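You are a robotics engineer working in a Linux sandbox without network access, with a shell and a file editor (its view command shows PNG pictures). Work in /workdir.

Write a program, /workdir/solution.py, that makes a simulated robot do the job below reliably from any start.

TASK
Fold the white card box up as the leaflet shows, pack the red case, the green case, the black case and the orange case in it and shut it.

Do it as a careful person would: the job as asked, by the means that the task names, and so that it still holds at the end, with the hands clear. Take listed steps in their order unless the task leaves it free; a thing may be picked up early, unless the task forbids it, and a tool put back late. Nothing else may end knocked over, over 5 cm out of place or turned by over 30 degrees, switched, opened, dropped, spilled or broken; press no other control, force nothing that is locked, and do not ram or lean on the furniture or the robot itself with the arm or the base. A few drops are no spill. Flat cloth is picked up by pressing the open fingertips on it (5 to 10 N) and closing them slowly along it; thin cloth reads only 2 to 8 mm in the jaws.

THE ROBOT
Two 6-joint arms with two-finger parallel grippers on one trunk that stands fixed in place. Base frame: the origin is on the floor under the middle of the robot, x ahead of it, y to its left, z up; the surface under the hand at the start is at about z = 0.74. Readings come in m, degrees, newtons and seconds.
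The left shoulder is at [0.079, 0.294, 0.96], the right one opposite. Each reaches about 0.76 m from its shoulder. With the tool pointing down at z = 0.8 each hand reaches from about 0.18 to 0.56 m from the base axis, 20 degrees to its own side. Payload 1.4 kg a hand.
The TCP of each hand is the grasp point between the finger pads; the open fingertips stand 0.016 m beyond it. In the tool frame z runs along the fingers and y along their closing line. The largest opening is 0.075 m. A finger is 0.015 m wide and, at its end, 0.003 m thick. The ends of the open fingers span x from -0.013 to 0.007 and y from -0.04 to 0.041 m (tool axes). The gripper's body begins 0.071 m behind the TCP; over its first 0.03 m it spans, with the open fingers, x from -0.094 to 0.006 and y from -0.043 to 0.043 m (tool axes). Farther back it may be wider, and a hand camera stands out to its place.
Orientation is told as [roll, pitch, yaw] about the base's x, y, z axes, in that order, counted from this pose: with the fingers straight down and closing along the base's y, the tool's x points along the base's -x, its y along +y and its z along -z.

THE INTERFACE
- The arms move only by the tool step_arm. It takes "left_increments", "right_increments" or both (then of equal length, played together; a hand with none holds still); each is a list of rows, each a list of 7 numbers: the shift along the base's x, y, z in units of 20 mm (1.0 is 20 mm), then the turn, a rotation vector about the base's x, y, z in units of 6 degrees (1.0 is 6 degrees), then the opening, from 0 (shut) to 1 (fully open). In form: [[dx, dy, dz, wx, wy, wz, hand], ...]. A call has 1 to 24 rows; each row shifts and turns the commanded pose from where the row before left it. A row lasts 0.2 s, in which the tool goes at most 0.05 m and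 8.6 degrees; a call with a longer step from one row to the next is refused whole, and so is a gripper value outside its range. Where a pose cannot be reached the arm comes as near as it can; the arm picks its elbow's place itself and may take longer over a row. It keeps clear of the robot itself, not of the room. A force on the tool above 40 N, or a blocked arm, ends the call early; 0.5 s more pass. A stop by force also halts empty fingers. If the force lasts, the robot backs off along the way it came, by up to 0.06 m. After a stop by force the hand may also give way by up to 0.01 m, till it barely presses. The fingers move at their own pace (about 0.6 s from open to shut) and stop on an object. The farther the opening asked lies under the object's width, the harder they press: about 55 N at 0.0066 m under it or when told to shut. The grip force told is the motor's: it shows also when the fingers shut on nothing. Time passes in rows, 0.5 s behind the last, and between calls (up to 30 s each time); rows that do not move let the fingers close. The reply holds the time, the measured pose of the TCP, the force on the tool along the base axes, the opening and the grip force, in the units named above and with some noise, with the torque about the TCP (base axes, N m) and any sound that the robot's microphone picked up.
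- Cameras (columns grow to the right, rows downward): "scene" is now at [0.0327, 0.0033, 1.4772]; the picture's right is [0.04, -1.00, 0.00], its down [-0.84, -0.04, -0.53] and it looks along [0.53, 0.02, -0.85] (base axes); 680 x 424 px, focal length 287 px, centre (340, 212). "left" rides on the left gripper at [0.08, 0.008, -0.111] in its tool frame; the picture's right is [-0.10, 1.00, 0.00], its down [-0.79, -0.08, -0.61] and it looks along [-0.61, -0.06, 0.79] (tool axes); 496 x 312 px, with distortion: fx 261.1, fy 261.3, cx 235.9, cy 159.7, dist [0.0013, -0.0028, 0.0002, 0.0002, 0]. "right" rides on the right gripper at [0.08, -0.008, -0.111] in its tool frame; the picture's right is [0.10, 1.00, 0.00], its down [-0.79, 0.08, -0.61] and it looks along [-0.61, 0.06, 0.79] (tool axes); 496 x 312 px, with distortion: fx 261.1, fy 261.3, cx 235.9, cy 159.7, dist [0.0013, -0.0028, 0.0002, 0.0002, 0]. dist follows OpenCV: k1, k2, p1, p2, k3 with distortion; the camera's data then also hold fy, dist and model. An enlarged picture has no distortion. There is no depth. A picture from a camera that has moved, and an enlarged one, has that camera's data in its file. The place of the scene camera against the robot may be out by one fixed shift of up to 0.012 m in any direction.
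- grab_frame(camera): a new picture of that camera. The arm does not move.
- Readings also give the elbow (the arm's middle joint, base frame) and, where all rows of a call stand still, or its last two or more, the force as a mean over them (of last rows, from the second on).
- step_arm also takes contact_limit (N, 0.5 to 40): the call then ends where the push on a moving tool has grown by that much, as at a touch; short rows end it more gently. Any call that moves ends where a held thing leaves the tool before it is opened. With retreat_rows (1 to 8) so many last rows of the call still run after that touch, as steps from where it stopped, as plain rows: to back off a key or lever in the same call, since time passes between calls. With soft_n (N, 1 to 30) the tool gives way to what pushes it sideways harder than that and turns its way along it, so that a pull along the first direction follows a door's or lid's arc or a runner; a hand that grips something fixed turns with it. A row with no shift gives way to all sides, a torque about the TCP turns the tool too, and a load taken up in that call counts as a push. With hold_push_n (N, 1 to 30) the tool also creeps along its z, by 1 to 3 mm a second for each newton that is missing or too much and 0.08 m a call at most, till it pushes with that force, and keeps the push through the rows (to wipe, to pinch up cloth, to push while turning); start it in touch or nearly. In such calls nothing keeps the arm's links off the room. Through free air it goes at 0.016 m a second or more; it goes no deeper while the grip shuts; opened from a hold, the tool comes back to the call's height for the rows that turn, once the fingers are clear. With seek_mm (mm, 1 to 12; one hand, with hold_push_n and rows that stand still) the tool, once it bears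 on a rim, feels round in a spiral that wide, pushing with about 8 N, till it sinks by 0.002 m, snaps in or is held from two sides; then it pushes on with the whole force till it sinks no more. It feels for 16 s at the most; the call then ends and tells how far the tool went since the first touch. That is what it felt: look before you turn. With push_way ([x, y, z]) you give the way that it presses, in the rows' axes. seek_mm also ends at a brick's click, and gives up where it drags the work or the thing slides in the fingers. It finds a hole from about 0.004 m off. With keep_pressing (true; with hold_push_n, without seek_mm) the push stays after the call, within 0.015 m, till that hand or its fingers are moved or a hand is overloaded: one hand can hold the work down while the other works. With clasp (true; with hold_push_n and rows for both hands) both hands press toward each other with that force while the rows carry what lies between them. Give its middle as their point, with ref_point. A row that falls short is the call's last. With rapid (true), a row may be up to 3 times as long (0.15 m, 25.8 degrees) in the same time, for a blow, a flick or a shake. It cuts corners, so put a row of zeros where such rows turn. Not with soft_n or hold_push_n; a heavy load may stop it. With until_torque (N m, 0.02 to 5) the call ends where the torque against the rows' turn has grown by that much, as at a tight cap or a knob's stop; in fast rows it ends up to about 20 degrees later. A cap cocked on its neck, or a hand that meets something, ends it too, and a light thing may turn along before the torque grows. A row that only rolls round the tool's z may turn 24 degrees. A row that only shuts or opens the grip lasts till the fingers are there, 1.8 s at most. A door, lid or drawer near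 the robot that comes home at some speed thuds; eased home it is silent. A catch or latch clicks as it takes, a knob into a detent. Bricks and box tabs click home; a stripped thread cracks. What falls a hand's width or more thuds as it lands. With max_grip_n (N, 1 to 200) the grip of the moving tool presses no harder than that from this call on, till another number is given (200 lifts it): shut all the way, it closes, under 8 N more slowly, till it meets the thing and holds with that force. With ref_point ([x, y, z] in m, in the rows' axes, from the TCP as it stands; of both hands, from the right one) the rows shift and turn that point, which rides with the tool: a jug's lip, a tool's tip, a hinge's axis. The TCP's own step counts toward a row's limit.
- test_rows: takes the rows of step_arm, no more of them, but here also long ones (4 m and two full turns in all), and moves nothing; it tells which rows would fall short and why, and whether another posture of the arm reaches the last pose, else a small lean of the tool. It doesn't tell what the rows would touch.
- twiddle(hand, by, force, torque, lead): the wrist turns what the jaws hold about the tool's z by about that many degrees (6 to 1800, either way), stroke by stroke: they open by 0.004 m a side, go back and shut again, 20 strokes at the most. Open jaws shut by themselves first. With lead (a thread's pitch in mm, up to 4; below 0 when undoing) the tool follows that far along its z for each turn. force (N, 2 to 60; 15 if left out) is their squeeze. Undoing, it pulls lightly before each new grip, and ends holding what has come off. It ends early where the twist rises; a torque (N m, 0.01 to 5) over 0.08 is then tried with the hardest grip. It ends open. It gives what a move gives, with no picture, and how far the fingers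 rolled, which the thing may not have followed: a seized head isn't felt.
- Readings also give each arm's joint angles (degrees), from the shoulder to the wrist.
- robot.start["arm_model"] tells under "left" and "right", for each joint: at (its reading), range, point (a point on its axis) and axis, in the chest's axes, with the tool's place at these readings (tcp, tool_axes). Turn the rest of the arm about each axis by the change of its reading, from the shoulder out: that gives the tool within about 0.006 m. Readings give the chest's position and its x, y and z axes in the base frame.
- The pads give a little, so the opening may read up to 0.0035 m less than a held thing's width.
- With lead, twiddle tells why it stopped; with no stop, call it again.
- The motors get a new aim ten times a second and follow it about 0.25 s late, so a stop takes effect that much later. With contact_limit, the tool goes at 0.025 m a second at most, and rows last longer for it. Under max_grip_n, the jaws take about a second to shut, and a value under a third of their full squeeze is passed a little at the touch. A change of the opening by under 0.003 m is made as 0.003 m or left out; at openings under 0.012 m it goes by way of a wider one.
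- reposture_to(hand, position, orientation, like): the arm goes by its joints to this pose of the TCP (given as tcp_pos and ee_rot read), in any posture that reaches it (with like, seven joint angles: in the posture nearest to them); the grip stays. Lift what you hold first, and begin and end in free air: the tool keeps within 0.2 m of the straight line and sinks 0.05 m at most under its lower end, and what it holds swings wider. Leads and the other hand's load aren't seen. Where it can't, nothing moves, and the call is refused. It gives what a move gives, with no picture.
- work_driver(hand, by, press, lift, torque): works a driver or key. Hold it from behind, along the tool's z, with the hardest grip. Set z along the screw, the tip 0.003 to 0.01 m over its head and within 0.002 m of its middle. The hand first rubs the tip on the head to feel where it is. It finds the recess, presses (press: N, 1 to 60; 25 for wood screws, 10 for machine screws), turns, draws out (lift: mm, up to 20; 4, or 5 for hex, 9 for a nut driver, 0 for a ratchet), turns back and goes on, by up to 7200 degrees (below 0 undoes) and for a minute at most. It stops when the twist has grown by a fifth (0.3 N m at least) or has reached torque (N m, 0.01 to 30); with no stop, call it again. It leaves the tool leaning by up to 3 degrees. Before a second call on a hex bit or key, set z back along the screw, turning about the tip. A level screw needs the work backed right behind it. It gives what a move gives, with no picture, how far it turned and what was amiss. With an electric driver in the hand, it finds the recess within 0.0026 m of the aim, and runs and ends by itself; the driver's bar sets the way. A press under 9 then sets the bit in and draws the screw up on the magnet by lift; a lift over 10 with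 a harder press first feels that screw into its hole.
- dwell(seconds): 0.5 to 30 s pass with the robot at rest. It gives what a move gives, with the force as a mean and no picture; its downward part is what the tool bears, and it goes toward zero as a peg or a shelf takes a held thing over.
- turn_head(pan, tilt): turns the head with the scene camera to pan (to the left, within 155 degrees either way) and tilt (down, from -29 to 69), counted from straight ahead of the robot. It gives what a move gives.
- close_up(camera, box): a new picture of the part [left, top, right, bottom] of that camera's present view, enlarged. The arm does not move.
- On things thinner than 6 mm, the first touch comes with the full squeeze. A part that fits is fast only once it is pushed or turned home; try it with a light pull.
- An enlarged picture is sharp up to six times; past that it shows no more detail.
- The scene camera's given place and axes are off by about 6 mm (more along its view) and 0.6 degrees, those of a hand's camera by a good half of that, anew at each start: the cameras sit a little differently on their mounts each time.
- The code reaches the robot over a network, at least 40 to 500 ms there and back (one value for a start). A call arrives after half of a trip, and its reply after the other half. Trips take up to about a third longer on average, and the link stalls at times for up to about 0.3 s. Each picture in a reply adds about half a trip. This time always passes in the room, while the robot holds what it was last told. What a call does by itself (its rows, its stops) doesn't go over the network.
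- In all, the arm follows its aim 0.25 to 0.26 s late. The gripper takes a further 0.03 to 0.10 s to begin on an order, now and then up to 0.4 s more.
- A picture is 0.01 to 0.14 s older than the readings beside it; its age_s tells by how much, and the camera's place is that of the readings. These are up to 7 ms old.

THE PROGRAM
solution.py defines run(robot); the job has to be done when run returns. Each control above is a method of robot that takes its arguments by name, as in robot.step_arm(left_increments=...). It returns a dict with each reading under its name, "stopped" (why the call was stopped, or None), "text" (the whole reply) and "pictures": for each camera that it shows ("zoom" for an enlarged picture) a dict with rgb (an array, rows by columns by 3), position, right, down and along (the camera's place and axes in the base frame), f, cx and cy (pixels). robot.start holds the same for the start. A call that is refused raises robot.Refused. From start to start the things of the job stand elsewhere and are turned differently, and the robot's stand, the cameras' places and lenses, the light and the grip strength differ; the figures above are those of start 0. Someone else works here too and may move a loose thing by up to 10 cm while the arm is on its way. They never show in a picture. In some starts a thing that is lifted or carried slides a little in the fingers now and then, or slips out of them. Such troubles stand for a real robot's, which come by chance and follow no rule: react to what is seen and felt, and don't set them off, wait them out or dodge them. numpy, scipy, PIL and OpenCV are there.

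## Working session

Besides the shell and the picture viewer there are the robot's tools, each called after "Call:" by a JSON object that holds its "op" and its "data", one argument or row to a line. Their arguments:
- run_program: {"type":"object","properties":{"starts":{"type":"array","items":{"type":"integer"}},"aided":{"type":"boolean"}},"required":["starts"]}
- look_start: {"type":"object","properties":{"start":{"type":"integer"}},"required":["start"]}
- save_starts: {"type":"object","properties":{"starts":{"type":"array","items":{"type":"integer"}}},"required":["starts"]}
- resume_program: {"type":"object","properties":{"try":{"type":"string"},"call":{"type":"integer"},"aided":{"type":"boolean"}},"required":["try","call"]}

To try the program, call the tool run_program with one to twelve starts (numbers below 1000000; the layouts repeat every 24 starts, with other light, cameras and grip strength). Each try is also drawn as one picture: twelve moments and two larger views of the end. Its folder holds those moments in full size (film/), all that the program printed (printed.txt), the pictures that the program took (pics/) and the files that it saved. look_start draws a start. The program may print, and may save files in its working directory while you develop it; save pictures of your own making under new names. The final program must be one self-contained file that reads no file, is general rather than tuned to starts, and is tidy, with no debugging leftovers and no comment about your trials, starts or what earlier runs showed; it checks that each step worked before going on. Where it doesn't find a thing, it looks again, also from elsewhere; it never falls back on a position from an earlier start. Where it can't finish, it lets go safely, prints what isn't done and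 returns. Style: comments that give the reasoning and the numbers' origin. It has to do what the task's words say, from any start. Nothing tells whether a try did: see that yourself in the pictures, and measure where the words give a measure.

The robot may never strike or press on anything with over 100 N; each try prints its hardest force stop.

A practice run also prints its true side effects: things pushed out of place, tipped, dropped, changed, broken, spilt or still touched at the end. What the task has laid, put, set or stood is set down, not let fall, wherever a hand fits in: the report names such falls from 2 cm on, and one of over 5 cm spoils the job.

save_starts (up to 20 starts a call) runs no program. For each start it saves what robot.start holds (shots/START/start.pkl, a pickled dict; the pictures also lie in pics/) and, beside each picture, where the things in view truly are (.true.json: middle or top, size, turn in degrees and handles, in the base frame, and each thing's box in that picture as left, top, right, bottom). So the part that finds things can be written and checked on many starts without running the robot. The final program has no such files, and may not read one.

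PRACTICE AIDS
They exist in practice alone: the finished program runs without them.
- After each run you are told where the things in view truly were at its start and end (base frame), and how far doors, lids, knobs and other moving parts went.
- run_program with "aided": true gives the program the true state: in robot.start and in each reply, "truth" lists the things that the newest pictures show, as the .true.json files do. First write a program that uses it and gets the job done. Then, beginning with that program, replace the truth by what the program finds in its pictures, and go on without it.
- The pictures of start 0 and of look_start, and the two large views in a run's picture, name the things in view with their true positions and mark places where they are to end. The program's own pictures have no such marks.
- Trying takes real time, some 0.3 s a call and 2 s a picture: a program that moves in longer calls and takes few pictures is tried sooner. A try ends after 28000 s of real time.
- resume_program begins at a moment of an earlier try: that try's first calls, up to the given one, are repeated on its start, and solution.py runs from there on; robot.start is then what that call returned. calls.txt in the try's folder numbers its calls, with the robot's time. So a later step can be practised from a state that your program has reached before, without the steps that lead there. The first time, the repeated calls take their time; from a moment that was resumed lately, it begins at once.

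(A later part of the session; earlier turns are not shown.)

```bash
cd /workdir; python3 -c "
from PIL import Image
import pickle, json
im=Image.new('RGB',(680*3,424*4))
for i in range(12):
    s=pickle.load(open(f'shots/{i}/start.pkl','rb'))
    im.paste(Image.fromarray(s['pictures']['scene']['rgb']),((i%3)*680,(i//3)*424))
im.save('pics/starts.png')
for i in range(16):
    s=pickle.load(open(f'shots/{i}/start.pkl','rb'))
    print(i, s['left_tcp_pos'], s['right_tcp_pos'], s['chest position'], s['head pan, tilt'], s['pictures']['scene']['position'], s['pictures']['scene']['f'])
    t=json.load(open(f'shots/{i}/pics/000_scene.true.json'))['things']
    for o in t:
        if 'case' in o['name'] or 'box' in o['name']:
            print('   ',{k:v for k,v in o.items() if k not in ('box','tilt','foot_top_z','moves','shut_open','now')})
"
```

```text
0 [0.3398, 0.1995, 0.9526] [0.3546, -0.4805, 0.9531] [-0.0, 0.0, 0.9601] [2.4, 57.7] [0.0327 0.0033 1.4772] 287.4
    {'name': 'white card box', 'centre': [0.471, 0.06, 0.741], 'size': [0.173, 0.123, 0.003], 'yaw': 78.0}
    {'name': 'red case', 'centre': [0.391, 0.29, 0.749], 'size': [0.038, 0.038, 0.018], 'yaw': 112.0}
    {'name': 'white card box inside', 'top': [0.469, 0.061, 0.743], 'size': [0.146, 0.086], 'yaw': 78.0}
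    {'name': 'green case', 'centre': [0.471, 0.317, 0.749], 'size': [0.038, 0.038, 0.018], 'yaw': -115.0}
    {'name': 'black case', 'centre': [0.466, -0.195, 0.749], 'size': [0.038, 0.038, 0.018], 'yaw': -148.0}
    {'name': 'orange case', 'centre': [0.369, -0.135, 0.749], 'size': [0.038, 0.038, 0.018], 'yaw': -36.0}
    {'name': 'white card box right lid wing', 'centre': [0.33, 0.189, 0.741], 'handles': [[0.323, 0.202, 0.741]], 'axis': [0.98, -0.2, 0.0], 'pivot': [0.329, 0.173, 0.741]}
    {'name': 'white card box right back ear', 'centre': [0.411, 0.183, 0.741], 'handles': [[0.393, 0.182, 0.741]], 'axis': [0.2, 0.98, 0.0], 'pivot': [0.436, 0.179, 0.741]}
    {'name': 'white card box lid', 'centre': [0.313, 0.093, 0.741], 'axis': [0.2, 0.98, 0.0], 'pivot': [0.368, 0.081, 0.741]}
    {'name': 'white card box back wall', 'centre': [0.389, 0.077, 0.741], 'axis': [0.2, 0.98, 0.0], 'pivot': [0.41, 0.073, 0.741]}
1 [0.3629, 0.1575, 0.952] [0.2627, -0.0769, 0.9909] [0.0, -0.0, 0.9602] [6.1, 65.5] [0.021  0.0072 1.4672] 288.3
    {'name': 'white card box', 'centre': [0.43, 0.041, 0.741], 'size': [0.173, 0.123, 0.003], 'yaw': -80.0}
    {'name': 'red case', 'centre': [0.338, 0.214, 0.749], 'size': [0.038, 0.038, 0.018], 'yaw': 14.0}
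    {'name': 'white card box inside', 'top': [0.432, 0.041, 0.743], 'size': [0.146, 0.086], 'yaw': -80.0}
    {'name': 'green case', 'centre': [0.409, 0.305, 0.749], 'size': [0.038, 0.038, 0.018], 'yaw': -96.0}
    {'name': 'black case', 'centre': [0.335, -0.193, 0.749], 'size': [0.038, 0.038, 0.018], 'yaw': -61.0}
    {'name': 'orange case', 'centre': [0.5, -0.164, 0.749], 'size': [0.038, 0.038, 0.018], 'yaw': 130.0}
    {'name': 'white card box left front ear', 'centre': [0.327, 0.132, 0.741], 'handles': [[0.308, 0.119, 0.741]], 'axis': [-0.18, 0.98, 0.0], 'pivot': [0.353, 0.137, 0.741]}
    {'name': 'white card box left side', 'centre': [0.411, 0.147, 0.741], 'axis': [0.98, 0.18, 0.0], 'pivot': [0.415, 0.126, 0.741]}
    {'name': 'white card box left back ear', 'centre': [0.492, 0.162, 0.741], 'handles': [[0.511, 0.156, 0.741]], 'axis': [0.18, -0.98, 0.0], 'pivot': [0.468, 0.158, 0.741]}
    {'name': 'white card box front wall', 'centre': [0.348, 0.026, 0.741], 'axis': [-0.18, 0.98, 0.0], 'pivot': [0.37, 0.03, 0.741]}
    {'name': 'white card box wall top', 'centre': [0.324, 0.021, 0.741], 'axis': [-0.18, 0.98, 0.0], 'pivot': [0.327, 0.022, 0.741]}
    {'name': 'white card box inner wall', 'centre': [0.3, 0.017, 0.741], 'handles': [[0.287, 0.015, 0.741]], 'axis': [-0.18, 0.98, 0.0], 'pivot': [0.321, 0.021, 0.741]}
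    {'name': 'white card box right front ear', 'centre': [0.366, -0.081, 0.741], 'handles': [[0.344, -0.08, 0.741]], 'axis': [-0.18, 0.98, 0.0], 'pivot': [0.392, -0.077, 0.741]}
    {'name': 'white card box back wall', 'centre': [0.512, 0.056, 0.741], 'axis': [0.18, -0.98, 0.0], 'pivot': [0.491, 0.052, 0.741]}
    {'name': 'white card box left lid wing', 'centre': [0.574, 0.167, 0.741], 'handles': [[0.581, 0.179, 0.741]], 'axis': [0.98, 0.18, 0.0], 'pivot': [0.574, 0.151, 0.741]}
    {'name': 'white card box right side', 'centre': [0.45, -0.066, 0.741], 'axis': [-0.98, -0.18, 0.0], 'pivot': [0.446, -0.044, 0.741]}
2 [0.3606, 0.4729, 0.9532] [0.377, -0.2603, 0.9528] [-0.0002, 0.0, 0.96] [-1.7, 52.8] [ 0.0391 -0.0025  1.4842] 270.9
    {'name': 'white card box', 'centre': [0.483, -0.074, 0.741], 'size': [0.173, 0.123, 0.003], 'yaw': 39.0}
    {'name': 'red case', 'centre': [0.587, 0.096, 0.749], 'size': [0.038, 0.038, 0.018], 'yaw': -85.0}
    {'name': 'white card box inside', 'top': [0.482, -0.073, 0.743], 'size': [0.146, 0.086], 'yaw': 39.0}
    {'name': 'green case', 'centre': [0.735, 0.075, 0.749], 'size': [0.038, 0.038, 0.018], 'yaw': 168.0}
    {'name': 'black case', 'centre': [0.44, -0.269, 0.749], 'size': [0.038, 0.038, 0.018], 'yaw': 146.0}
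    {'name': 'orange case', 'centre': [0.333, -0.302, 0.749], 'size': [0.038, 0.038, 0.018], 'yaw': -1.0}
    {'name': 'white card box left front ear', 'centre': [0.453, -0.208, 0.741], 'handles': [[0.473, -0.219, 0.741]], 'axis': [-0.78, -0.63, 0.0], 'pivot': [0.435, -0.188, 0.741]}
    {'name': 'white card box left side', 'centre': [0.399, -0.142, 0.741], 'axis': [-0.63, 0.78, 0.0], 'pivot': [0.416, -0.128, 0.741]}
    {'name': 'white card box left back ear', 'centre': [0.347, -0.077, 0.741], 'handles': [[0.343, -0.058, 0.741]], 'axis': [0.78, 0.63, 0.0], 'pivot': [0.362, -0.097, 0.741]}
    {'name': 'white card box front wall', 'centre': [0.535, -0.139, 0.741], 'axis': [-0.78, -0.63, 0.0], 'pivot': [0.522, -0.122, 0.741]}
    {'name': 'white card box wall top', 'centre': [0.551, -0.158, 0.741], 'axis': [-0.78, -0.63, 0.0], 'pivot': [0.549, -0.155, 0.741]}
    {'name': 'white card box inner wall', 'centre': [0.566, -0.177, 0.741], 'handles': [[0.575, -0.187, 0.741]], 'axis': [-0.78, -0.63, 0.0], 'pivot': [0.553, -0.161, 0.741]}
3 [0.3224, 0.0834, 0.9529] [0.2948, -0.1561, 0.994] [-0.0001, -0.0, 0.9601] [4.2, 60.9] [0.0281 0.0055 1.4729] 308.4
    {'name': 'white card box', 'centre': [0.461, -0.013, 0.741], 'size': [0.173, 0.123, 0.003], 'yaw': -110.0}
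    {'name': 'red case', 'centre': [0.374, 0.185, 0.749], 'size': [0.038, 0.038, 0.018], 'yaw': 82.0}
    {'name': 'white card box inside', 'top': [0.463, -0.014, 0.743], 'size': [0.146, 0.086], 'yaw': -110.0}
    {'name': 'green case', 'centre': [0.584, 0.141, 0.749], 'size': [0.038, 0.038, 0.018], 'yaw': 146.0}
    {'name': 'black case', 'centre': [0.373, -0.266, 0.749], 'size': [0.038, 0.038, 0.018], 'yaw': -115.0}
    {'name': 'orange case', 'centre': [0.32, -0.186, 0.749], 'size': [0.038, 0.038, 0.018], 'yaw': 106.0}
    {'name': 'white card box inner wall', 'centre': [0.336, 0.032, 0.741], 'handles': [[0.324, 0.036, 0.741]], 'axis': [0.34, 0.94, 0.0], 'pivot': [0.356, 0.025, 0.741]}
    {'name': 'white card box wall top', 'centre': [0.359, 0.024, 0.741], 'axis': [0.34, 0.94, 0.0], 'pivot': [0.363, 0.022, 0.741]}
    {'name': 'white card box front wall', 'centre': [0.383, 0.015, 0.741], 'axis': [0.34, 0.94, 0.0], 'pivot': [0.403, 0.008, 0.741]}
    {'name': 'white card box left front ear', 'centre': [0.417, 0.117, 0.741], 'handles': [[0.395, 0.116, 0.741]], 'axis': [0.34, 0.94, 0.0], 'pivot': [0.443, 0.109, 0.741]}
    {'name': 'white card box right front ear', 'centre': [0.344, -0.086, 0.741], 'handles': [[0.326, -0.075, 0.741]], 'axis': [0.34, 0.94, 0.0], 'pivot': [0.369, -0.096, 0.741]}
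    {'name': 'white card box left side', 'centre': [0.498, 0.089, 0.741], 'axis': [0.94, -0.34, 0.0], 'pivot': [0.49, 0.068, 0.741]}
    {'name': 'white card box right side', 'centre': [0.424, -0.115, 0.741], 'axis': [-0.94, 0.34, 0.0], 'pivot': [0.432, -0.095, 0.741]}
    {'name': 'white card box right back ear', 'centre': [0.502, -0.143, 0.741], 'handles': [[0.521, -0.145, 0.741]], 'axis': [-0.34, -0.94, 0.0], 'pivot': [0.479, -0.135, 0.741]}
    {'name': 'white card box back wall', 'centre': [0.539, -0.041, 0.741], 'axis': [-0.34, -0.94, 0.0], 'pivot': [0.519, -0.034, 0.741]}
    {'name': 'white card box left back ear', 'centre': [0.575, 0.06, 0.741], 'handles': [[0.589, 0.046, 0.741]], 'axis': [-0.34, -0.94, 0.0], 'pivot': [0.553, 0.069, 0.741]}
4 [0.324, 0.0886, 0.9527] [0.3617, -0.2263, 0.9776] [-0.0001, -0.0002, 0.9599] [-11.6, 64.1] [ 0.0221 -0.014   1.4689] 284.1
    {'name': 'white card box', 'centre': [0.44, -0.077, 0.741], 'size': [0.173, 0.123, 0.003], 'yaw': -63.0}
    {'name': 'red case', 'centre': [0.349, 0.073, 0.749], 'size': [0.038, 0.038, 0.018], 'yaw': -159.0}
    {'name': 'white card box inside', 'top': [0.442, -0.077, 0.743], 'size': [0.146, 0.086], 'yaw': -63.0}
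    {'name': 'green case', 'centre': [0.417, 0.125, 0.749], 'size': [0.038, 0.038, 0.018], 'yaw': 104.0}
    {'name': 'black case', 'centre': [0.444, -0.27, 0.749], 'size': [0.038, 0.038, 0.018], 'yaw': 17.0}
    {'name': 'orange case', 'centre': [0.523, -0.335, 0.749], 'size': [0.038, 0.038, 0.018], 'yaw': -118.0}
    {'name': 'white card box left side', 'centre': [0.391, 0.019, 0.741], 'axis': [0.89, 0.45, 0.0], 'pivot': [0.401, 0.0, 0.741]}
    {'name': 'white card box left front ear', 'centre': [0.315, -0.02, 0.741], 'handles': [[0.301, -0.037, 0.741]], 'axis': [-0.45, 0.89, 0.0], 'pivot': [0.339, -0.007, 0.741]}
    {'name': 'white card box right front ear', 'centre': [0.414, -0.212, 0.741], 'handles': [[0.393, -0.218, 0.741]], 'axis': [-0.45, 0.89, 0.0], 'pivot': [0.438, -0.201, 0.741]}
    {'name': 'white card box left back ear', 'centre': [0.465, 0.056, 0.741], 'handles': [[0.485, 0.057, 0.741]], 'axis': [0.45, -0.89, 0.0], 'pivot': [0.443, 0.046, 0.741]}
    {'name': 'white card box inner wall', 'centre': [0.322, -0.138, 0.741], 'handles': [[0.311, -0.144, 0.741]], 'axis': [-0.45, 0.89, 0.0], 'pivot': [0.341, -0.128, 0.741]}
    {'name': 'white card box wall top', 'centre': [0.344, -0.126, 0.741], 'axis': [-0.45, 0.89, 0.0], 'pivot': [0.347, -0.125, 0.741]}
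    {'name': 'white card box front wall', 'centre': [0.366, -0.115, 0.741], 'axis': [-0.45, 0.89, 0.0], 'pivot': [0.386, -0.105, 0.741]}
    {'name': 'white card box right side', 'centre': [0.49, -0.174, 0.741], 'axis': [-0.89, -0.45, 0.0], 'pivot': [0.48, -0.154, 0.741]}
    {'name': 'white card box left lid wing', 'centre': [0.542, 0.084, 0.741], 'handles': [[0.545, 0.099, 0.741]], 'axis': [0.89, 0.45, 0.0], 'pivot': [0.547, 0.069, 0.741]}
5 [0.3526, 0.1775, 0.9522] [0.3532, -0.1735, 0.9521] [0.0, 0.0, 0.96] [1.7, 60.4] [0.029  0.0022 1.4735] 333.0
    {'name': 'white card box', 'centre': [0.405, 0.007, 0.741], 'size': [0.173, 0.123, 0.003], 'yaw': -101.0}
    {'name': 'red case', 'centre': [0.381, 0.198, 0.749], 'size': [0.038, 0.038, 0.018], 'yaw': -165.0}
    {'name': 'white card box inside', 'top': [0.407, 0.006, 0.743], 'size': [0.146, 0.086], 'yaw': -101.0}
    {'name': 'green case', 'centre': [0.512, 0.246, 0.749], 'size': [0.038, 0.038, 0.018], 'yaw': -146.0}
    {'name': 'black case', 'centre': [0.454, -0.258, 0.749], 'size': [0.038, 0.038, 0.018], 'yaw': -124.0}
    {'name': 'orange case', 'centre': [0.418, -0.162, 0.749], 'size': [0.038, 0.038, 0.018], 'yaw': 21.0}
    {'name': 'white card box left front ear', 'centre': [0.341, 0.128, 0.741], 'handles': [[0.319, 0.124, 0.741]], 'axis': [0.18, 0.98, 0.0], 'pivot': [0.368, 0.124, 0.741]}
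    {'name': 'white card box right side', 'centre': [0.385, -0.1, 0.741], 'axis': [-0.98, 0.18, 0.0], 'pivot': [0.389, -0.078, 0.741]}
    {'name': 'white card box left side', 'centre': [0.425, 0.113, 0.741], 'axis': [0.98, -0.18, 0.0], 'pivot': [0.421, 0.092, 0.741]}
    {'name': 'white card box right front ear', 'centre': [0.302, -0.084, 0.741], 'handles': [[0.282, -0.076, 0.741]], 'axis': [0.18, 0.98, 0.0], 'pivot': [0.328, -0.09, 0.741]}
    {'name': 'white card box right back ear', 'centre': [0.467, -0.115, 0.741], 'handles': [[0.485, -0.114, 0.741]], 'axis': [-0.18, -0.98, 0.0], 'pivot': [0.443, -0.111, 0.741]}
    {'name': 'white card box front wall', 'centre': [0.323, 0.022, 0.741], 'axis': [0.18, 0.98, 0.0], 'pivot': [0.345, 0.018, 0.741]}
    {'name': 'white card box wall top', 'centre': [0.299, 0.026, 0.741], 'axis': [0.18, 0.98, 0.0], 'pivot': [0.302, 0.026, 0.741]}
    {'name': 'white card box inner wall', 'centre': [0.275, 0.031, 0.741], 'handles': [[0.262, 0.033, 0.741]], 'axis': [0.18, 0.98, 0.0], 'pivot': [0.296, 0.027, 0.741]}
    {'name': 'white card box left back ear', 'centre': [0.506, 0.098, 0.741], 'handles': [[0.522, 0.086, 0.741]], 'axis': [-0.18, -0.98, 0.0], 'pivot': [0.482, 0.103, 0.741]}
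6 [0.3116, 0.1229, 0.9844] [0.3584, -0.1656, 0.9523] [0.0001, -0.0002, 0.9602] [4.6, 62.9] [0.0252 0.0057 1.4704] 347.9
    {'name': 'white card box', 'centre': [0.385, 0.009, 0.741], 'size': [0.173, 0.123, 0.003], 'yaw': -116.0}
    {'name': 'red case', 'centre': [0.24, 0.2, 0.749], 'size': [0.038, 0.038, 0.018], 'yaw': -63.0}
    {'name': 'white card box inside', 'top': [0.387, 0.009, 0.743], 'size': [0.146, 0.086], 'yaw': -116.0}
    {'name': 'green case', 'centre': [0.502, 0.263, 0.749], 'size': [0.038, 0.038, 0.018], 'yaw': 145.0}
    {'name': 'black case', 'centre': [0.341, -0.274, 0.749], 'size': [0.038, 0.038, 0.018], 'yaw': 121.0}
    {'name': 'orange case', 'centre': [0.313, -0.19, 0.749], 'size': [0.038, 0.038, 0.018], 'yaw': 151.0}
    {'name': 'white card box right back ear', 'centre': [0.413, -0.123, 0.741], 'handles': [[0.431, -0.128, 0.741]], 'axis': [-0.43, -0.9, 0.0], 'pivot': [0.391, -0.114, 0.741]}
    {'name': 'white card box right side', 'centre': [0.339, -0.088, 0.741], 'axis': [-0.9, 0.43, 0.0], 'pivot': [0.348, -0.069, 0.741]}
    {'name': 'white card box left front ear', 'centre': [0.355, 0.144, 0.741], 'handles': [[0.332, 0.145, 0.741]], 'axis': [0.43, 0.9, 0.0], 'pivot': [0.38, 0.133, 0.741]}
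    {'name': 'white card box right lid wing', 'centre': [0.491, -0.149, 0.741], 'handles': [[0.495, -0.164, 0.741]], 'axis': [-0.9, 0.43, 0.0], 'pivot': [0.495, -0.134, 0.741]}
    {'name': 'white card box wall top', 'centre': [0.288, 0.056, 0.741], 'axis': [0.43, 0.9, 0.0], 'pivot': [0.291, 0.055, 0.741]}
    {'name': 'white card box inner wall', 'centre': [0.266, 0.067, 0.741], 'handles': [[0.254, 0.072, 0.741]], 'axis': [0.43, 0.9, 0.0], 'pivot': [0.285, 0.058, 0.741]}
    {'name': 'white card box front wall', 'centre': [0.31, 0.045, 0.741], 'axis': [0.43, 0.9, 0.0], 'pivot': [0.33, 0.036, 0.741]}
    {'name': 'white card box right front ear', 'centre': [0.262, -0.051, 0.741], 'handles': [[0.245, -0.038, 0.741]], 'axis': [0.43, 0.9, 0.0], 'pivot': [0.286, -0.063, 0.741]}
    {'name': 'white card box left side', 'centre': [0.432, 0.107, 0.741], 'axis': [0.9, -0.43, 0.0], 'pivot': [0.423, 0.088, 0.741]}
7 [0.3178, 0.0989, 0.953] [0.3748, -0.1848, 0.9521] [-0.0, -0.0001, 0.96] [-13.3, 61.2] [ 0.0259 -0.017   1.4725] 281.1
    {'name': 'white card box', 'centre': [0.456, -0.019, 0.741], 'size': [0.173, 0.123, 0.003], 'yaw': -58.0}
    {'name': 'red case', 'centre': [0.42, 0.233, 0.749], 'size': [0.038, 0.038, 0.018], 'yaw': -92.0}
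    {'name': 'white card box inside', 'top': [0.458, -0.019, 0.743], 'size': [0.146, 0.086], 'yaw': -58.0}
    {'name': 'green case', 'centre': [0.505, 0.239, 0.749], 'size': [0.038, 0.038, 0.018], 'yaw': 131.0}
    {'name': 'black case', 'centre': [0.48, -0.301, 0.749], 'size': [0.038, 0.038, 0.018], 'yaw': -161.0}
    {'name': 'orange case', 'centre': [0.283, -0.281, 0.749], 'size': [0.038, 0.038, 0.018], 'yaw': 86.0}
    {'name': 'white card box right front ear', 'centre': [0.44, -0.156, 0.741], 'handles': [[0.42, -0.164, 0.741]], 'axis': [-0.53, 0.85, 0.0], 'pivot': [0.464, -0.143, 0.741]}
< truncated lines 115-129 >
...': [0.038, 0.038, 0.018], 'yaw': 15.0}
    {'name': 'white card box left side', 'centre': [0.388, 0.179, 0.741], 'axis': [1.0, -0.05, 0.0], 'pivot': [0.387, 0.158, 0.741]}
    {'name': 'white card box right front ear', 'centre': [0.292, -0.032, 0.741], 'handles': [[0.271, -0.027, 0.741]], 'axis': [0.05, 1.0, 0.0], 'pivot': [0.319, -0.034, 0.741]}
    {'name': 'white card box right side', 'centre': [0.377, -0.037, 0.741], 'axis': [-1.0, 0.05, 0.0], 'pivot': [0.378, -0.015, 0.741]}
    {'name': 'white card box left front ear', 'centre': [0.303, 0.184, 0.741], 'handles': [[0.281, 0.176, 0.741]], 'axis': [0.05, 1.0, 0.0], 'pivot': [0.33, 0.183, 0.741]}
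    {'name': 'white card box left back ear', 'centre': [0.47, 0.175, 0.741], 'handles': [[0.488, 0.165, 0.741]], 'axis': [-0.05, -1.0, 0.0], 'pivot': [0.446, 0.177, 0.741]}
    {'name': 'white card box right back ear', 'centre': [0.46, -0.04, 0.741], 'handles': [[0.478, -0.037, 0.741]], 'axis': [-0.05, -1.0, 0.0], 'pivot': [0.435, -0.04, 0.741]}
    {'name': 'white card box front wall', 'centre': [0.299, 0.076, 0.741], 'axis': [0.05, 1.0, 0.0], 'pivot': [0.321, 0.075, 0.741]}
    {'name': 'white card box wall top', 'centre': [0.274, 0.077, 0.741], 'axis': [0.05, 1.0, 0.0], 'pivot': [0.278, 0.077, 0.741]}
    {'name': 'white card box inner wall', 'centre': [0.25, 0.078, 0.741], 'handles': [[0.237, 0.079, 0.741]], 'axis': [0.05, 1.0, 0.0], 'pivot': [0.271, 0.077, 0.741]}
9 [0.2989, 0.5545, 0.954] [0.312, -0.1138, 0.9806] [-0.0001, -0.0, 0.96] [9.3, 58.2] [0.031  0.0126 1.4765] 298.5
    {'name': 'white card box', 'centre': [0.511, 0.047, 0.741], 'size': [0.173, 0.123, 0.003], 'yaw': -67.0}
    {'name': 'red case', 'centre': [0.41, 0.266, 0.749], 'size': [0.038, 0.038, 0.018], 'yaw': 153.0}
    {'name': 'white card box inside', 'top': [0.512, 0.048, 0.743], 'size': [0.146, 0.086], 'yaw': -67.0}
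    {'name': 'green case', 'centre': [0.547, 0.305, 0.749], 'size': [0.038, 0.038, 0.018], 'yaw': 119.0}
    {'name': 'black case', 'centre': [0.414, -0.133, 0.749], 'size': [0.038, 0.038, 0.018], 'yaw': -78.0}
    {'name': 'orange case', 'centre': [0.642, -0.159, 0.749], 'size': [0.038, 0.038, 0.018], 'yaw': -65.0}
    {'name': 'white card box inner wall', 'centre': [0.389, -0.005, 0.741], 'handles': [[0.377, -0.011, 0.741]], 'axis': [-0.4, 0.92, 0.0], 'pivot': [0.408, 0.003, 0.741]}
    {'name': 'white card box wall top', 'centre': [0.411, 0.004, 0.741], 'axis': [-0.4, 0.92, 0.0], 'pivot': [0.415, 0.006, 0.741]}
    {'name': 'white card box right front ear', 'centre': [0.475, -0.086, 0.741], 'handles': [[0.454, -0.09, 0.741]], 'axis': [-0.4, 0.92, 0.0], 'pivot': [0.5, -0.076, 0.741]}
    {'name': 'white card box front wall', 'centre': [0.434, 0.014, 0.741], 'axis': [-0.4, 0.92, 0.0], 'pivot': [0.454, 0.023, 0.741]}
    {'name': 'white card box left front ear', 'centre': [0.39, 0.112, 0.741], 'handles': [[0.374, 0.096, 0.741]], 'axis': [-0.4, 0.92, 0.0], 'pivot': [0.414, 0.124, 0.741]}
    {'name': 'white card box right side', 'centre': [0.553, -0.052, 0.741], 'axis': [-0.92, -0.4, 0.0], 'pivot': [0.545, -0.032, 0.741]}
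    {'name': 'white card box left side', 'centre': [0.468, 0.146, 0.741], 'axis': [0.92, 0.4, 0.0], 'pivot': [0.476, 0.126, 0.741]}
10 [0.233, 0.4971, 0.9519] [0.2708, -0.0383, 0.9527] [0.0001, 0.0, 0.96] [10.8, 55.4] [0.0344 0.0154 1.4804] 297.3
    {'name': 'white card box', 'centre': [0.478, 0.107, 0.741], 'size': [0.173, 0.123, 0.003], 'yaw': -90.0}
    {'name': 'red case', 'centre': [0.612, 0.307, 0.749], 'size': [0.038, 0.038, 0.018], 'yaw': -174.0}
    {'name': 'white card box inside', 'top': [0.48, 0.107, 0.743], 'size': [0.146, 0.086], 'yaw': -90.0}
    {'name': 'green case', 'centre': [0.484, 0.32, 0.749], 'size': [0.038, 0.038, 0.018], 'yaw': 71.0}
    {'name': 'black case', 'centre': [0.453, -0.168, 0.749], 'size': [0.038, 0.038, 0.018], 'yaw': -104.0}
    {'name': 'orange case', 'centre': [0.638, -0.156, 0.749], 'size': [0.038, 0.038, 0.018], 'yaw': -28.0}
    {'name': 'white card box right front ear', 'centre': [0.393, -0.001, 0.741], 'handles': [[0.372, 0.003, 0.741]], 'axis': [0.0, 1.0, 0.0], 'pivot': [0.42, -0.002, 0.741]}
    {'name': 'white card box inner wall', 'centre': [0.346, 0.107, 0.741], 'handles': [[0.333, 0.107, 0.741]], 'axis': [0.0, 1.0, 0.0], 'pivot': [0.367, 0.107, 0.741]}
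    {'name': 'white card box wall top', 'centre': [0.37, 0.107, 0.741], 'axis': [0.0, 1.0, 0.0], 'pivot': [0.374, 0.107, 0.741]}
    {'name': 'white card box front wall', 'centre': [0.395, 0.107, 0.741], 'axis': [0.0, 1.0, 0.0], 'pivot': [0.417, 0.107, 0.741]}
    {'name': 'white card box right side', 'centre': [0.479, -0.001, 0.741], 'axis': [-1.0, 0.0, 0.0], 'pivot': [0.479, 0.021, 0.741]}
    {'name': 'white card box left front ear', 'centre': [0.393, 0.215, 0.741], 'handles': [[0.372, 0.206, 0.741]], 'axis': [0.0, 1.0, 0.0], 'pivot': [0.42, 0.216, 0.741]}
    {'name': 'white card box right back ear', 'centre': [0.561, -0.001, 0.741], 'handles': [[0.579, 0.004, 0.741]], 'axis': [0.0, -1.0, 0.0], 'pivot': [0.537, -0.002, 0.741]}
    {'name': 'white card box back wall', 'centre': [0.562, 0.107, 0.741], 'axis': [0.0, -1.0, 0.0], 'pivot': [0.54, 0.107, 0.741]}
    {'name': 'white card box left side', 'centre': [0.478, 0.215, 0.741], 'axis': [1.0, 0.0, 0.0], 'pivot': [0.478, 0.194, 0.741]}
11 [0.3185, 0.0969, 0.9527] [0.2952, -0.1546, 0.9766] [-0.0001, 0.0001, 0.96] [5.8, 51.8] [0.04   0.0087 1.4858] 271.7
    {'name': 'white card box', 'centre': [0.408, -0.022, 0.741], 'size': [0.173, 0.123, 0.003], 'yaw': -95.0}
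    {'name': 'red case', 'centre': [0.374, 0.252, 0.749], 'size': [0.038, 0.038, 0.018], 'yaw': 41.0}
    {'name': 'white card box inside', 'top': [0.41, -0.022, 0.743], 'size': [0.146, 0.086], 'yaw': -95.0}
    {'name': 'green case', 'centre': [0.328, 0.166, 0.749], 'size': [0.038, 0.038, 0.018], 'yaw': -9.0}
    {'name': 'black case', 'centre': [0.371, -0.205, 0.749], 'size': [0.038, 0.038, 0.018], 'yaw': 134.0}
    {'name': 'orange case', 'centre': [0.516, -0.233, 0.749], 'size': [0.038, 0.038, 0.018], 'yaw': -113.0}
    {'name': 'white card box left front ear', 'centre': [0.332, 0.093, 0.741], 'handles': [[0.31, 0.085, 0.741]], 'axis': [0.08, 1.0, 0.0], 'pivot': [0.359, 0.091, 0.741]}
    {'name': 'white card box left side', 'centre': [0.417, 0.086, 0.741], 'axis': [1.0, -0.08, 0.0], 'pivot': [0.415, 0.064, 0.741]}
    {'name': 'white card box wall top', 'centre': [0.3, -0.013, 0.741], 'axis': [0.08, 1.0, 0.0], 'pivot': [0.304, -0.014, 0.741]}
    {'name': 'white card box right front ear', 'centre': [0.315, -0.123, 0.741], 'handles': [[0.294, -0.117, 0.741]], 'axis': [0.08, 1.0, 0.0], 'pivot': [0.342, -0.126, 0.741]}
    {'name': 'white card box front wall', 'centre': [0.325, -0.015, 0.741], 'axis': [0.08, 1.0, 0.0], 'pivot': [0.347, -0.017, 0.741]}
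    {'name': 'white card box inner wall', 'centre': [0.276, -0.011, 0.741], 'handles': [[0.263, -0.01, 0.741]], 'axis': [0.08, 1.0, 0.0], 'pivot': [0.297, -0.013, 0.741]}
    {'name': 'white card box right side', 'centre': [0.4, -0.13, 0.741], 'axis': [-1.0, 0.08, 0.0], 'pivot': [0.402, -0.108, 0.741]}
    {'name': 'white card box left back ear', 'centre': [0.499, 0.079, 0.741], 'handles': [[0.516, 0.069, 0.741]], 'axis': [-0.08, -1.0, 0.0], 'pivot': [0.475, 0.082, 0.741]}
    {'name': 'white card box back wall', 'centre': [0.491, -0.028, 0.741], 'axis': [-0.08, -1.0, 0.0], 'pivot': [0.47, -0.027, 0.741]}
12 [0.3054, 0.2485, 0.9843] [0.3795, -0.4403, 0.9496] [0.0, -0.0, 0.96] [13.6, 55.5] [0.0334 0.0192 1.4802] 343.5
    {'name': 'white card box', 'centre': [0.396, 0.11, 0.741], 'size': [0.173, 0.123, 0.003], 'yaw': -106.0}
    {'name': 'red case', 'centre': [0.34, 0.422, 0.749], 'size': [0.038, 0.038, 0.018], 'yaw': 156.0}
    {'name': 'white card box inside', 'top': [0.398, 0.11, 0.743], 'size': [0.146, 0.086], 'yaw': -106.0}
    {'name': 'green case', 'centre': [0.551, 0.263, 0.749], 'size': [0.038, 0.038, 0.018], 'yaw': -169.0}
    {'name': 'black case', 'centre': [0.567, -0.113, 0.749], 'size': [0.038, 0.038, 0.018], 'yaw': 18.0}
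    {'name': 'orange case', 'centre': [0.271, -0.05, 0.749], 'size': [0.038, 0.038, 0.018], 'yaw': -61.0}
    {'name': 'white card box left front ear', 'centre': [0.344, 0.238, 0.741], 'handles': [[0.322, 0.235, 0.741]], 'axis': [0.28, 0.96, 0.0], 'pivot': [0.371, 0.231, 0.741]}
    {'name': 'white card box inner wall', 'centre': [0.269, 0.147, 0.741], 'handles': [[0.256, 0.151, 0.741]], 'axis': [0.28, 0.96, 0.0], 'pivot': [0.289, 0.141, 0.741]}
    {'name': 'white card box wall top', 'centre': [0.292, 0.141, 0.741], 'axis': [0.28, 0.96, 0.0], 'pivot': [0.296, 0.14, 0.741]}
    {'name': 'white card box front wall', 'centre': [0.316, 0.134, 0.741], 'axis': [0.28, 0.96, 0.0], 'pivot': [0.337, 0.128, 0.741]}
13 [0.3042, 0.3845, 0.951] [0.2769, -0.2805, 1.0041] [-0.0, -0.0, 0.96] [-10.3, 62.5] [ 0.0249 -0.0129  1.4709] 340.6
    {'name': 'white card box', 'centre': [0.343, -0.139, 0.741], 'size': [0.173, 0.123, 0.003], 'yaw': -124.0}
    {'name': 'red case', 'centre': [0.527, 0.135, 0.749], 'size': [0.038, 0.038, 0.018], 'yaw': 175.0}
    {'name': 'white card box inside', 'top': [0.345, -0.14, 0.743], 'size': [0.146, 0.086], 'yaw': -124.0}
    {'name': 'green case', 'centre': [0.552, -0.001, 0.749], 'size': [0.038, 0.038, 0.018], 'yaw': 69.0}
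    {'name': 'black case', 'centre': [0.275, -0.356, 0.749], 'size': [0.038, 0.038, 0.018], 'yaw': 38.0}
    {'name': 'orange case', 'centre': [0.372, -0.361, 0.749], 'size': [0.038, 0.038, 0.018], 'yaw': 104.0}
    {'name': 'white card box right side', 'centre': [0.283, -0.229, 0.741], 'axis': [-0.83, 0.56, 0.0], 'pivot': [0.295, -0.211, 0.741]}
    {'name': 'white card box right back ear', 'centre': [0.351, -0.275, 0.741], 'handles': [[0.369, -0.282, 0.741]], 'axis': [-0.56, -0.83, 0.0], 'pivot': [0.331, -0.262, 0.741]}
    {'name': 'white card box right front ear', 'centre': [0.212, -0.181, 0.741], 'handles': [[0.197, -0.166, 0.741]], 'axis': [0.56, 0.83, 0.0], 'pivot': [0.234, -0.197, 0.741]}
    {'name': 'white card box right lid wing', 'centre': [0.424, -0.312, 0.741], 'handles': [[0.426, -0.327, 0.741]], 'axis': [-0.83, 0.56, 0.0], 'pivot': [0.431, -0.298, 0.741]}
    {'name': 'white card box back wall', 'centre': [0.412, -0.186, 0.741], 'axis': [-0.56, -0.83, 0.0], 'pivot': [0.394, -0.174, 0.741]}
    {'name': 'white card box front wall', 'centre': [0.274, -0.092, 0.741], 'axis': [0.56, 0.83, 0.0], 'pivot': [0.292, -0.105, 0.741]}
    {'name': 'white card box wall top', 'centre': [0.254, -0.079, 0.741], 'axis': [0.56, 0.83, 0.0], 'pivot': [0.257, -0.081, 0.741]}
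14 [0.2657, 0.2947, 1.006] [0.2717, -0.0262, 0.9851] [0.0001, -0.0, 0.9599] [13.7, 62.4] [0.0241 0.0171 1.4711] 332.8
    {'name': 'white card box', 'centre': [0.404, 0.157, 0.741], 'size': [0.173, 0.123, 0.003], 'yaw': 114.0}
    {'name': 'red case', 'centre': [0.339, 0.374, 0.749], 'size': [0.038, 0.038, 0.018], 'yaw': 70.0}
    {'name': 'white card box inside', 'top': [0.403, 0.156, 0.743], 'size': [0.146, 0.086], 'yaw': 114.0}
    {'name': 'green case', 'centre': [0.487, 0.369, 0.749], 'size': [0.038, 0.038, 0.018], 'yaw': 7.0}
    {'name': 'black case', 'centre': [0.381, -0.07, 0.749], 'size': [0.038, 0.038, 0.018], 'yaw': -28.0}
    {'name': 'orange case', 'centre': [0.301, -0.119, 0.749], 'size': [0.038, 0.038, 0.018], 'yaw': -68.0}
    {'name': 'white card box left lid wing', 'centre': [0.295, 0.0, 0.741], 'handles': [[0.291, -0.014, 0.741]], 'axis': [-0.91, -0.41, 0.0], 'pivot': [0.291, 0.015, 0.741]}
    {'name': 'white card box left back ear', 'centre': [0.374, 0.024, 0.741], 'handles': [[0.354, 0.025, 0.741]], 'axis': [-0.41, 0.91, 0.0], 'pivot': [0.396, 0.034, 0.741]}
    {'name': 'white card box lid', 'centre': [0.257, 0.09, 0.741], 'axis': [-0.41, 0.91, 0.0], 'pivot': [0.309, 0.114, 0.741]}
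    {'name': 'white card box lid flap', 'centre': [0.19, 0.06, 0.741], 'handles': [[0.182, 0.056, 0.741]], 'axis': [-0.41, 0.91, 0.0], 'pivot': [0.206, 0.067, 0.741]}
    {'name': 'white card box right back ear', 'centre': [0.285, 0.221, 0.741], 'handles': [[0.27, 0.21, 0.741]], 'axis': [-0.41, 0.91, 0.0], 'pivot': [0.307, 0.232, 0.741]}
    {'name': 'white card box right side', 'centre': [0.36, 0.255, 0.741], 'axis': [0.91, 0.41, 0.0], 'pivot': [0.369, 0.235, 0.741]}
    {'name': 'white card box back wall', 'centre': [0.329, 0.122, 0.741], 'axis': [-0.41, 0.91, 0.0], 'pivot': [0.348, 0.131, 0.741]}
    {'name': 'white card box right lid wing', 'centre': [0.215, 0.178, 0.741], 'handles': [[0.201, 0.184, 0.741]], 'axis': [0.91, 0.41, 0.0], 'pivot': [0.224, 0.165, 0.741]}
    {'name': 'white card box left side', 'centre': [0.449, 0.058, 0.741], 'axis': [-0.91, -0.41, 0.0], 'pivot': [0.44, 0.078, 0.741]}
    {'name': 'white card box right front ear', 'centre': [0.438, 0.29, 0.741], 'handles': [[0.458, 0.295, 0.741]], 'axis': [0.41, -0.91, 0.0], 'pivot': [0.413, 0.28, 0.741]}
15 [0.3052, 0.2896, 0.9514] [0.268, -0.0515, 0.9525] [-0.0001, 0.0001, 0.96] [4.0, 58.5] [0.0315 0.0054 1.4761] 270.8
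    {'name': 'white card box', 'centre': [0.45, 0.127, 0.741], 'size': [0.173, 0.123, 0.003], 'yaw': -101.0}
    {'name': 'red case', 'centre': [0.357, 0.331, 0.749], 'size': [0.038, 0.038, 0.018], 'yaw': -26.0}
    {'name': 'white card box inside', 'top': [0.452, 0.127, 0.743], 'size': [0.146, 0.086], 'yaw': -101.0}
    {'name': 'green case', 'centre': [0.627, 0.314, 0.749], 'size': [0.038, 0.038, 0.018], 'yaw': 124.0}
    {'name': 'black case', 'centre': [0.319, -0.034, 0.749], 'size': [0.038, 0.038, 0.018], 'yaw': 34.0}
    {'name': 'orange case', 'centre': [0.668, -0.112, 0.749], 'size': [0.038, 0.038, 0.018], 'yaw': -118.0}
    {'name': 'white card box left front ear', 'centre': [0.387, 0.249, 0.741], 'handles': [[0.364, 0.244, 0.741]], 'axis': [0.19, 0.98, 0.0], 'pivot': [0.413, 0.245, 0.741]}
    {'name': 'white card box right front ear', 'centre': [0.346, 0.037, 0.741], 'handles': [[0.326, 0.045, 0.741]], 'axis': [0.19, 0.98, 0.0], 'pivot': [0.372, 0.031, 0.741]}
    {'name': 'white card box inner wall', 'centre': [0.32, 0.152, 0.741], 'handles': [[0.307, 0.154, 0.741]], 'axis': [0.19, 0.98, 0.0], 'pivot': [0.341, 0.148, 0.741]}
    {'name': 'white card box wall top', 'centre': [0.344, 0.147, 0.741], 'axis': [0.19, 0.98, 0.0], 'pivot': [0.347, 0.147, 0.741]}
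    {'name': 'white card box front wall', 'centre': [0.368, 0.143, 0.741], 'axis': [0.19, 0.98, 0.0], 'pivot': [0.39, 0.138, 0.741]}
    {'name': 'white card box left side', 'centre': [0.47, 0.233, 0.741], 'axis': [0.98, -0.19, 0.0], 'pivot': [0.466, 0.212, 0.741]}
    {'name': 'white card box right side', 'centre': [0.43, 0.021, 0.741], 'axis': [-0.98, 0.19, 0.0], 'pivot': [0.434, 0.042, 0.741]}
    {'name': 'white card box right back ear', 'centre': [0.511, 0.005, 0.741], 'handles': [[0.529, 0.006, 0.741]], 'axis': [-0.19, -0.98, 0.0], 'pivot': [0.487, 0.009, 0.741]}
```

View /workdir/pics/starts.png

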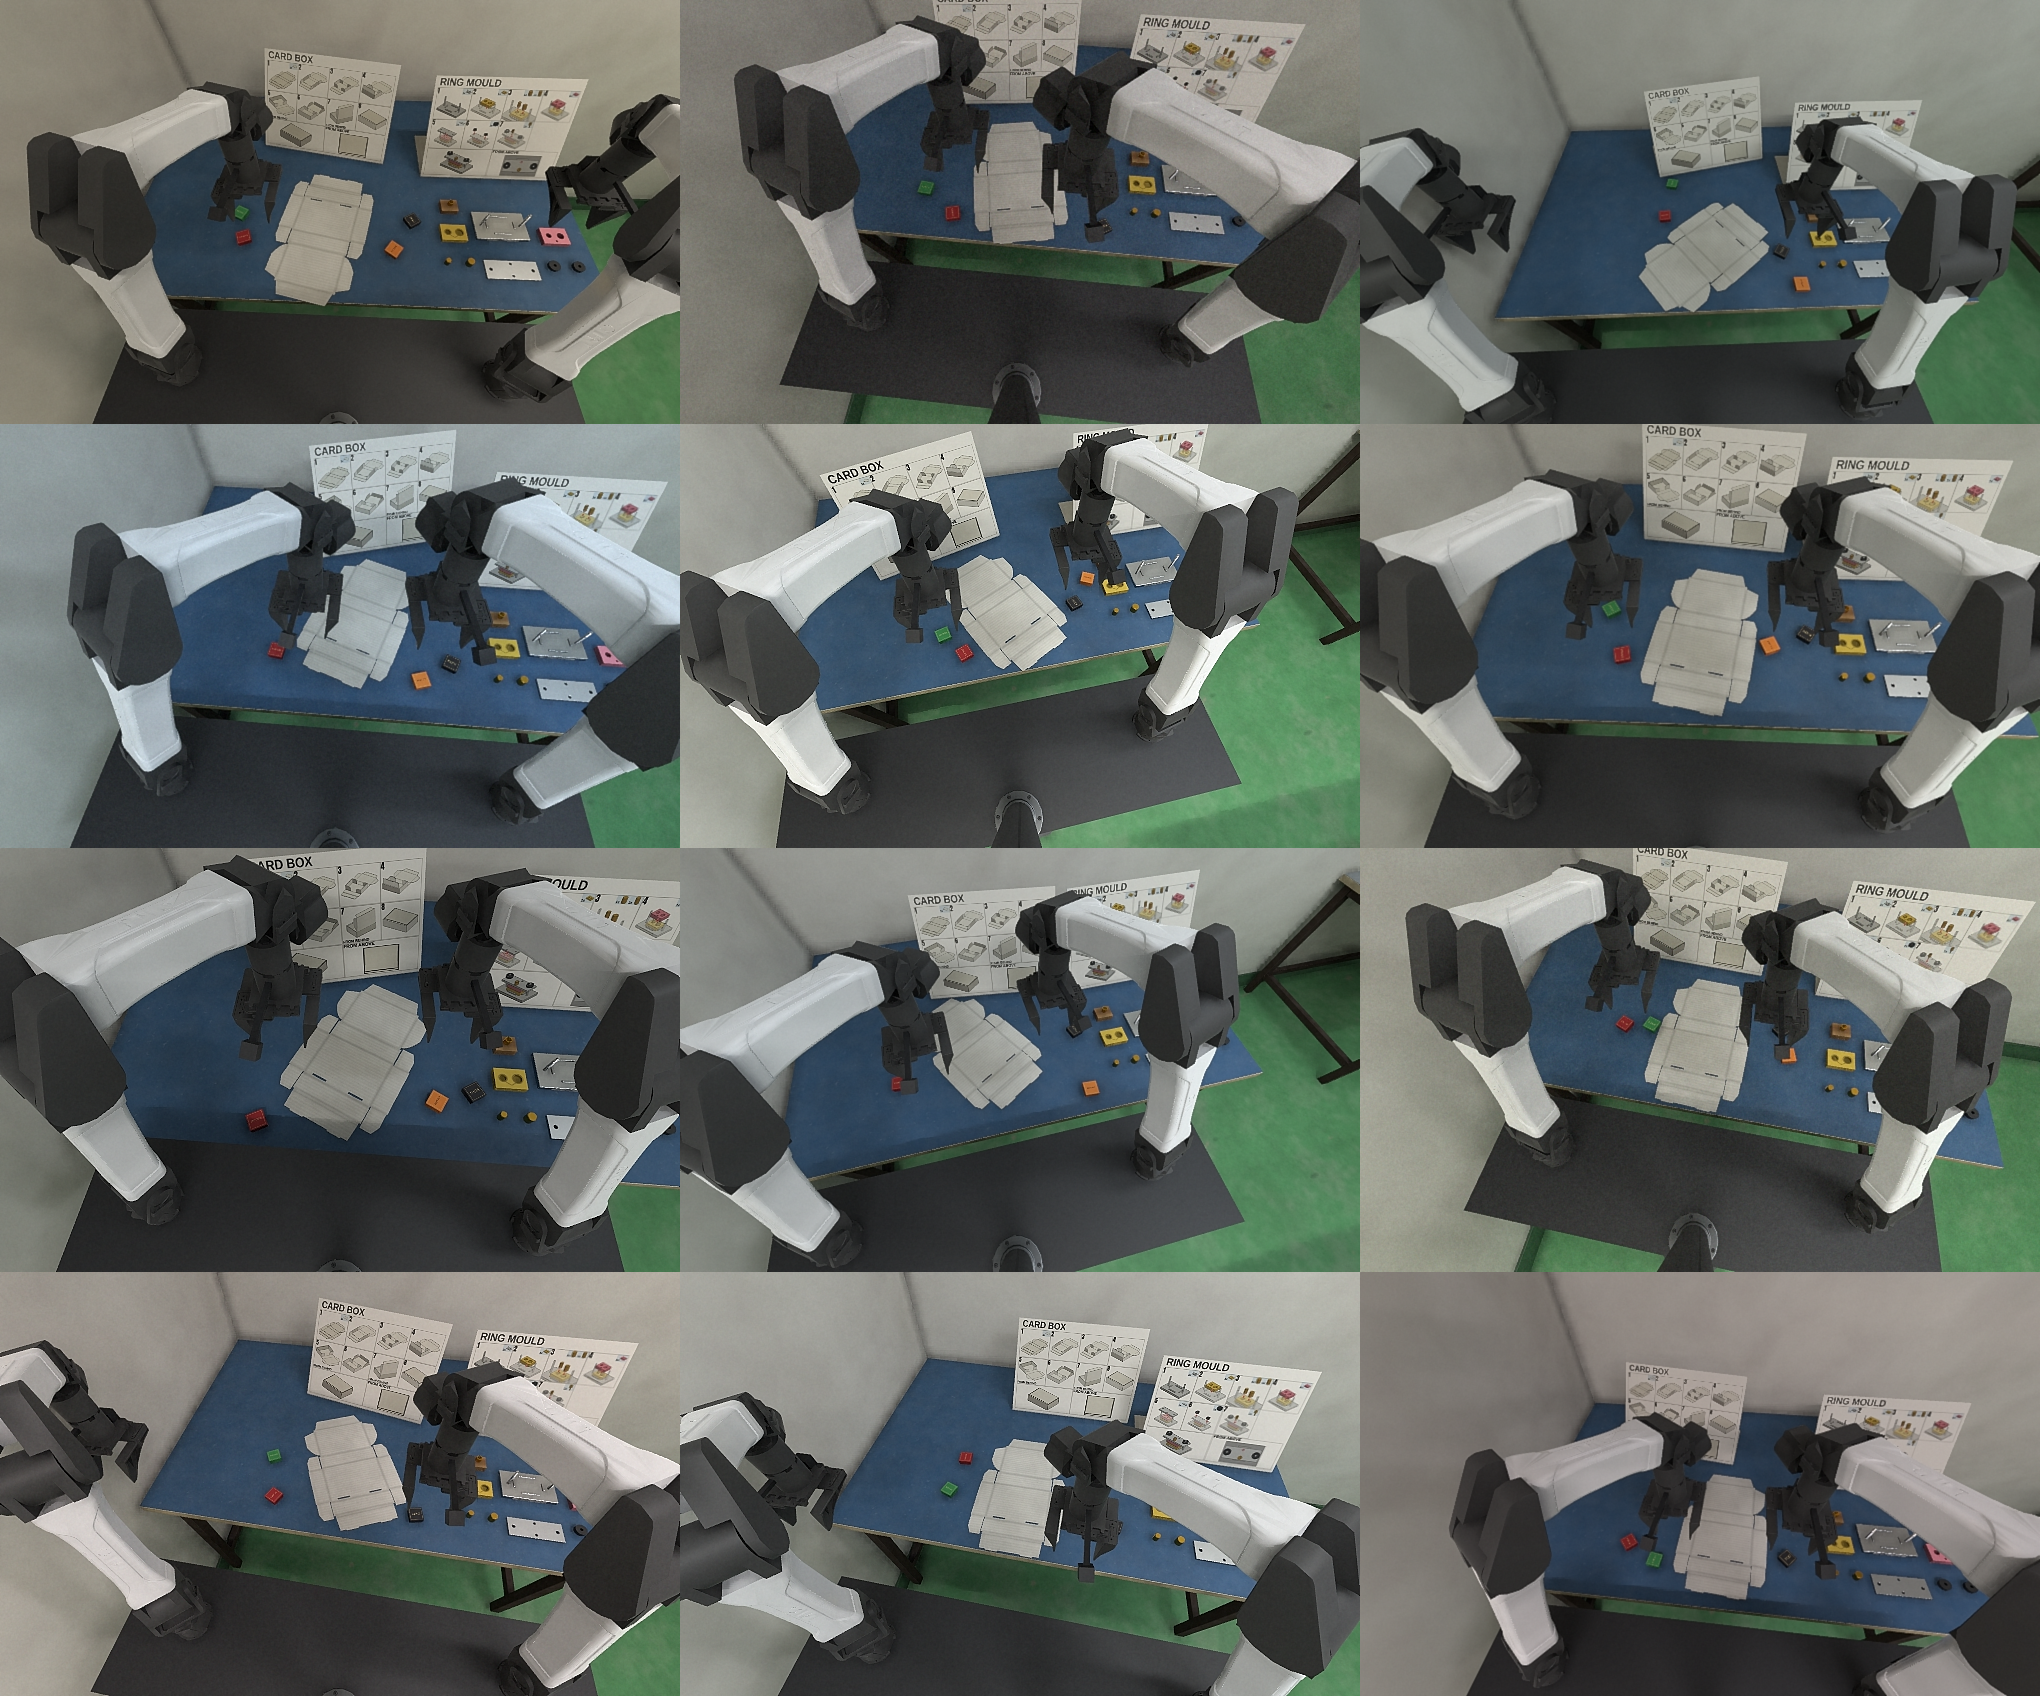

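```bash
cd /workdir; python3 -m pip list 2>/dev/null | head -30; which gcc g++ cc; cat > solution.py <<'EOF'
import pickle, numpy as np, time
from PIL import Image
def show(r,tag):
    print(tag, r['time'], r['stopped'], 'L',r['left_tcp_pos'],r['left_ee_rot'],r['left_wrist_force'],r['left_opening'],'R',r['right_tcp_pos'],r['right_ee_rot'], type(r.get('pictures')), list(r.get('pictures',[])))
def proj(p,X):
    d=np.array(X)-p['position']; z=d@p['along']
    return np.array([p['cx']+p['f']*(d@p['right'])/z,p['cy']+p['f']*(d@p['down'])/z])
def zoom(robot,X,name,w=60):
    u,v=proj(robot.start['pictures']['scene'],X)
    r=robot.close_up(camera='scene',box=[int(u-w),int(v-w*.62),int(u+w),int(v+w*.62)])
    Image.fromarray(r['pictures']['zoom']['rgb']).save(name+'.png')
def run(robot):
    t=time.time()
    r=robot.step_arm(left_increments=[[0,-1,0,0,0,0,1]]*10); show(r,'a'); print(r['text']); print(time.time()-t)
    r=robot.step_arm(left_increments=[[0,0,0,0,0,0,1]]*3); show(r,'b'); print(time.time()-t)
    zoom(robot,np.array(r['left_tcp_pos'])+[0,0,.04],'g0')
    r=robot.step_arm(left_increments=[[0,0,0,0,0,-1,1]]*15); show(r,'c')
    zoom(robot,np.array(r['left_tcp_pos'])+[0,0,.04],'g1')
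    r=robot.step_arm(left_increments=[[0,0,0,0,-1,0,0]]*9); show(r,'d')
    zoom(robot,np.array(r['left_tcp_pos'])+[-.03,0,.02],'g2')
    r=robot.step_arm(left_increments=[[0,0,0,0,1,0,0]]*9); show(r,'d')
    r=robot.step_arm(left_increments=[[0,0,0,0,0,1,0]]*15); show(r,'e')
    r=robot.step_arm(left_increments=[[0,0,0,0,-1,0,0]]*9); show(r,'f')
    zoom(robot,np.array(r['left_tcp_pos'])+[-.03,0,.02],'g3')
    r=robot.step_arm(left_increments=[[0,0,0,0,0,0,1]]*4); show(r,'g')
    zoom(robot,np.array(r['left_tcp_pos'])+[-.03,0,.02],'g4')
    r=robot.grab_frame(camera='left'); show(r,'h')
    Image.fromarray(r['pictures']['left']['rgb']).save('g5.png')
    r=robot.test_rows(left_increments=[[20,0,0,0,0,0,1]]); print(r)
    print(time.time()-t)
EOF
```

```text
which: no gcc in (/usr/local/sbin:/usr/local/bin:/usr/sbin:/usr/bin:/sbin:/bin)
which: no g++ in (/usr/local/sbin:/usr/local/bin:/usr/sbin:/usr/bin:/sbin:/bin)
which: no cc in (/usr/local/sbin:/usr/local/bin:/usr/sbin:/usr/bin:/sbin:/bin)
```

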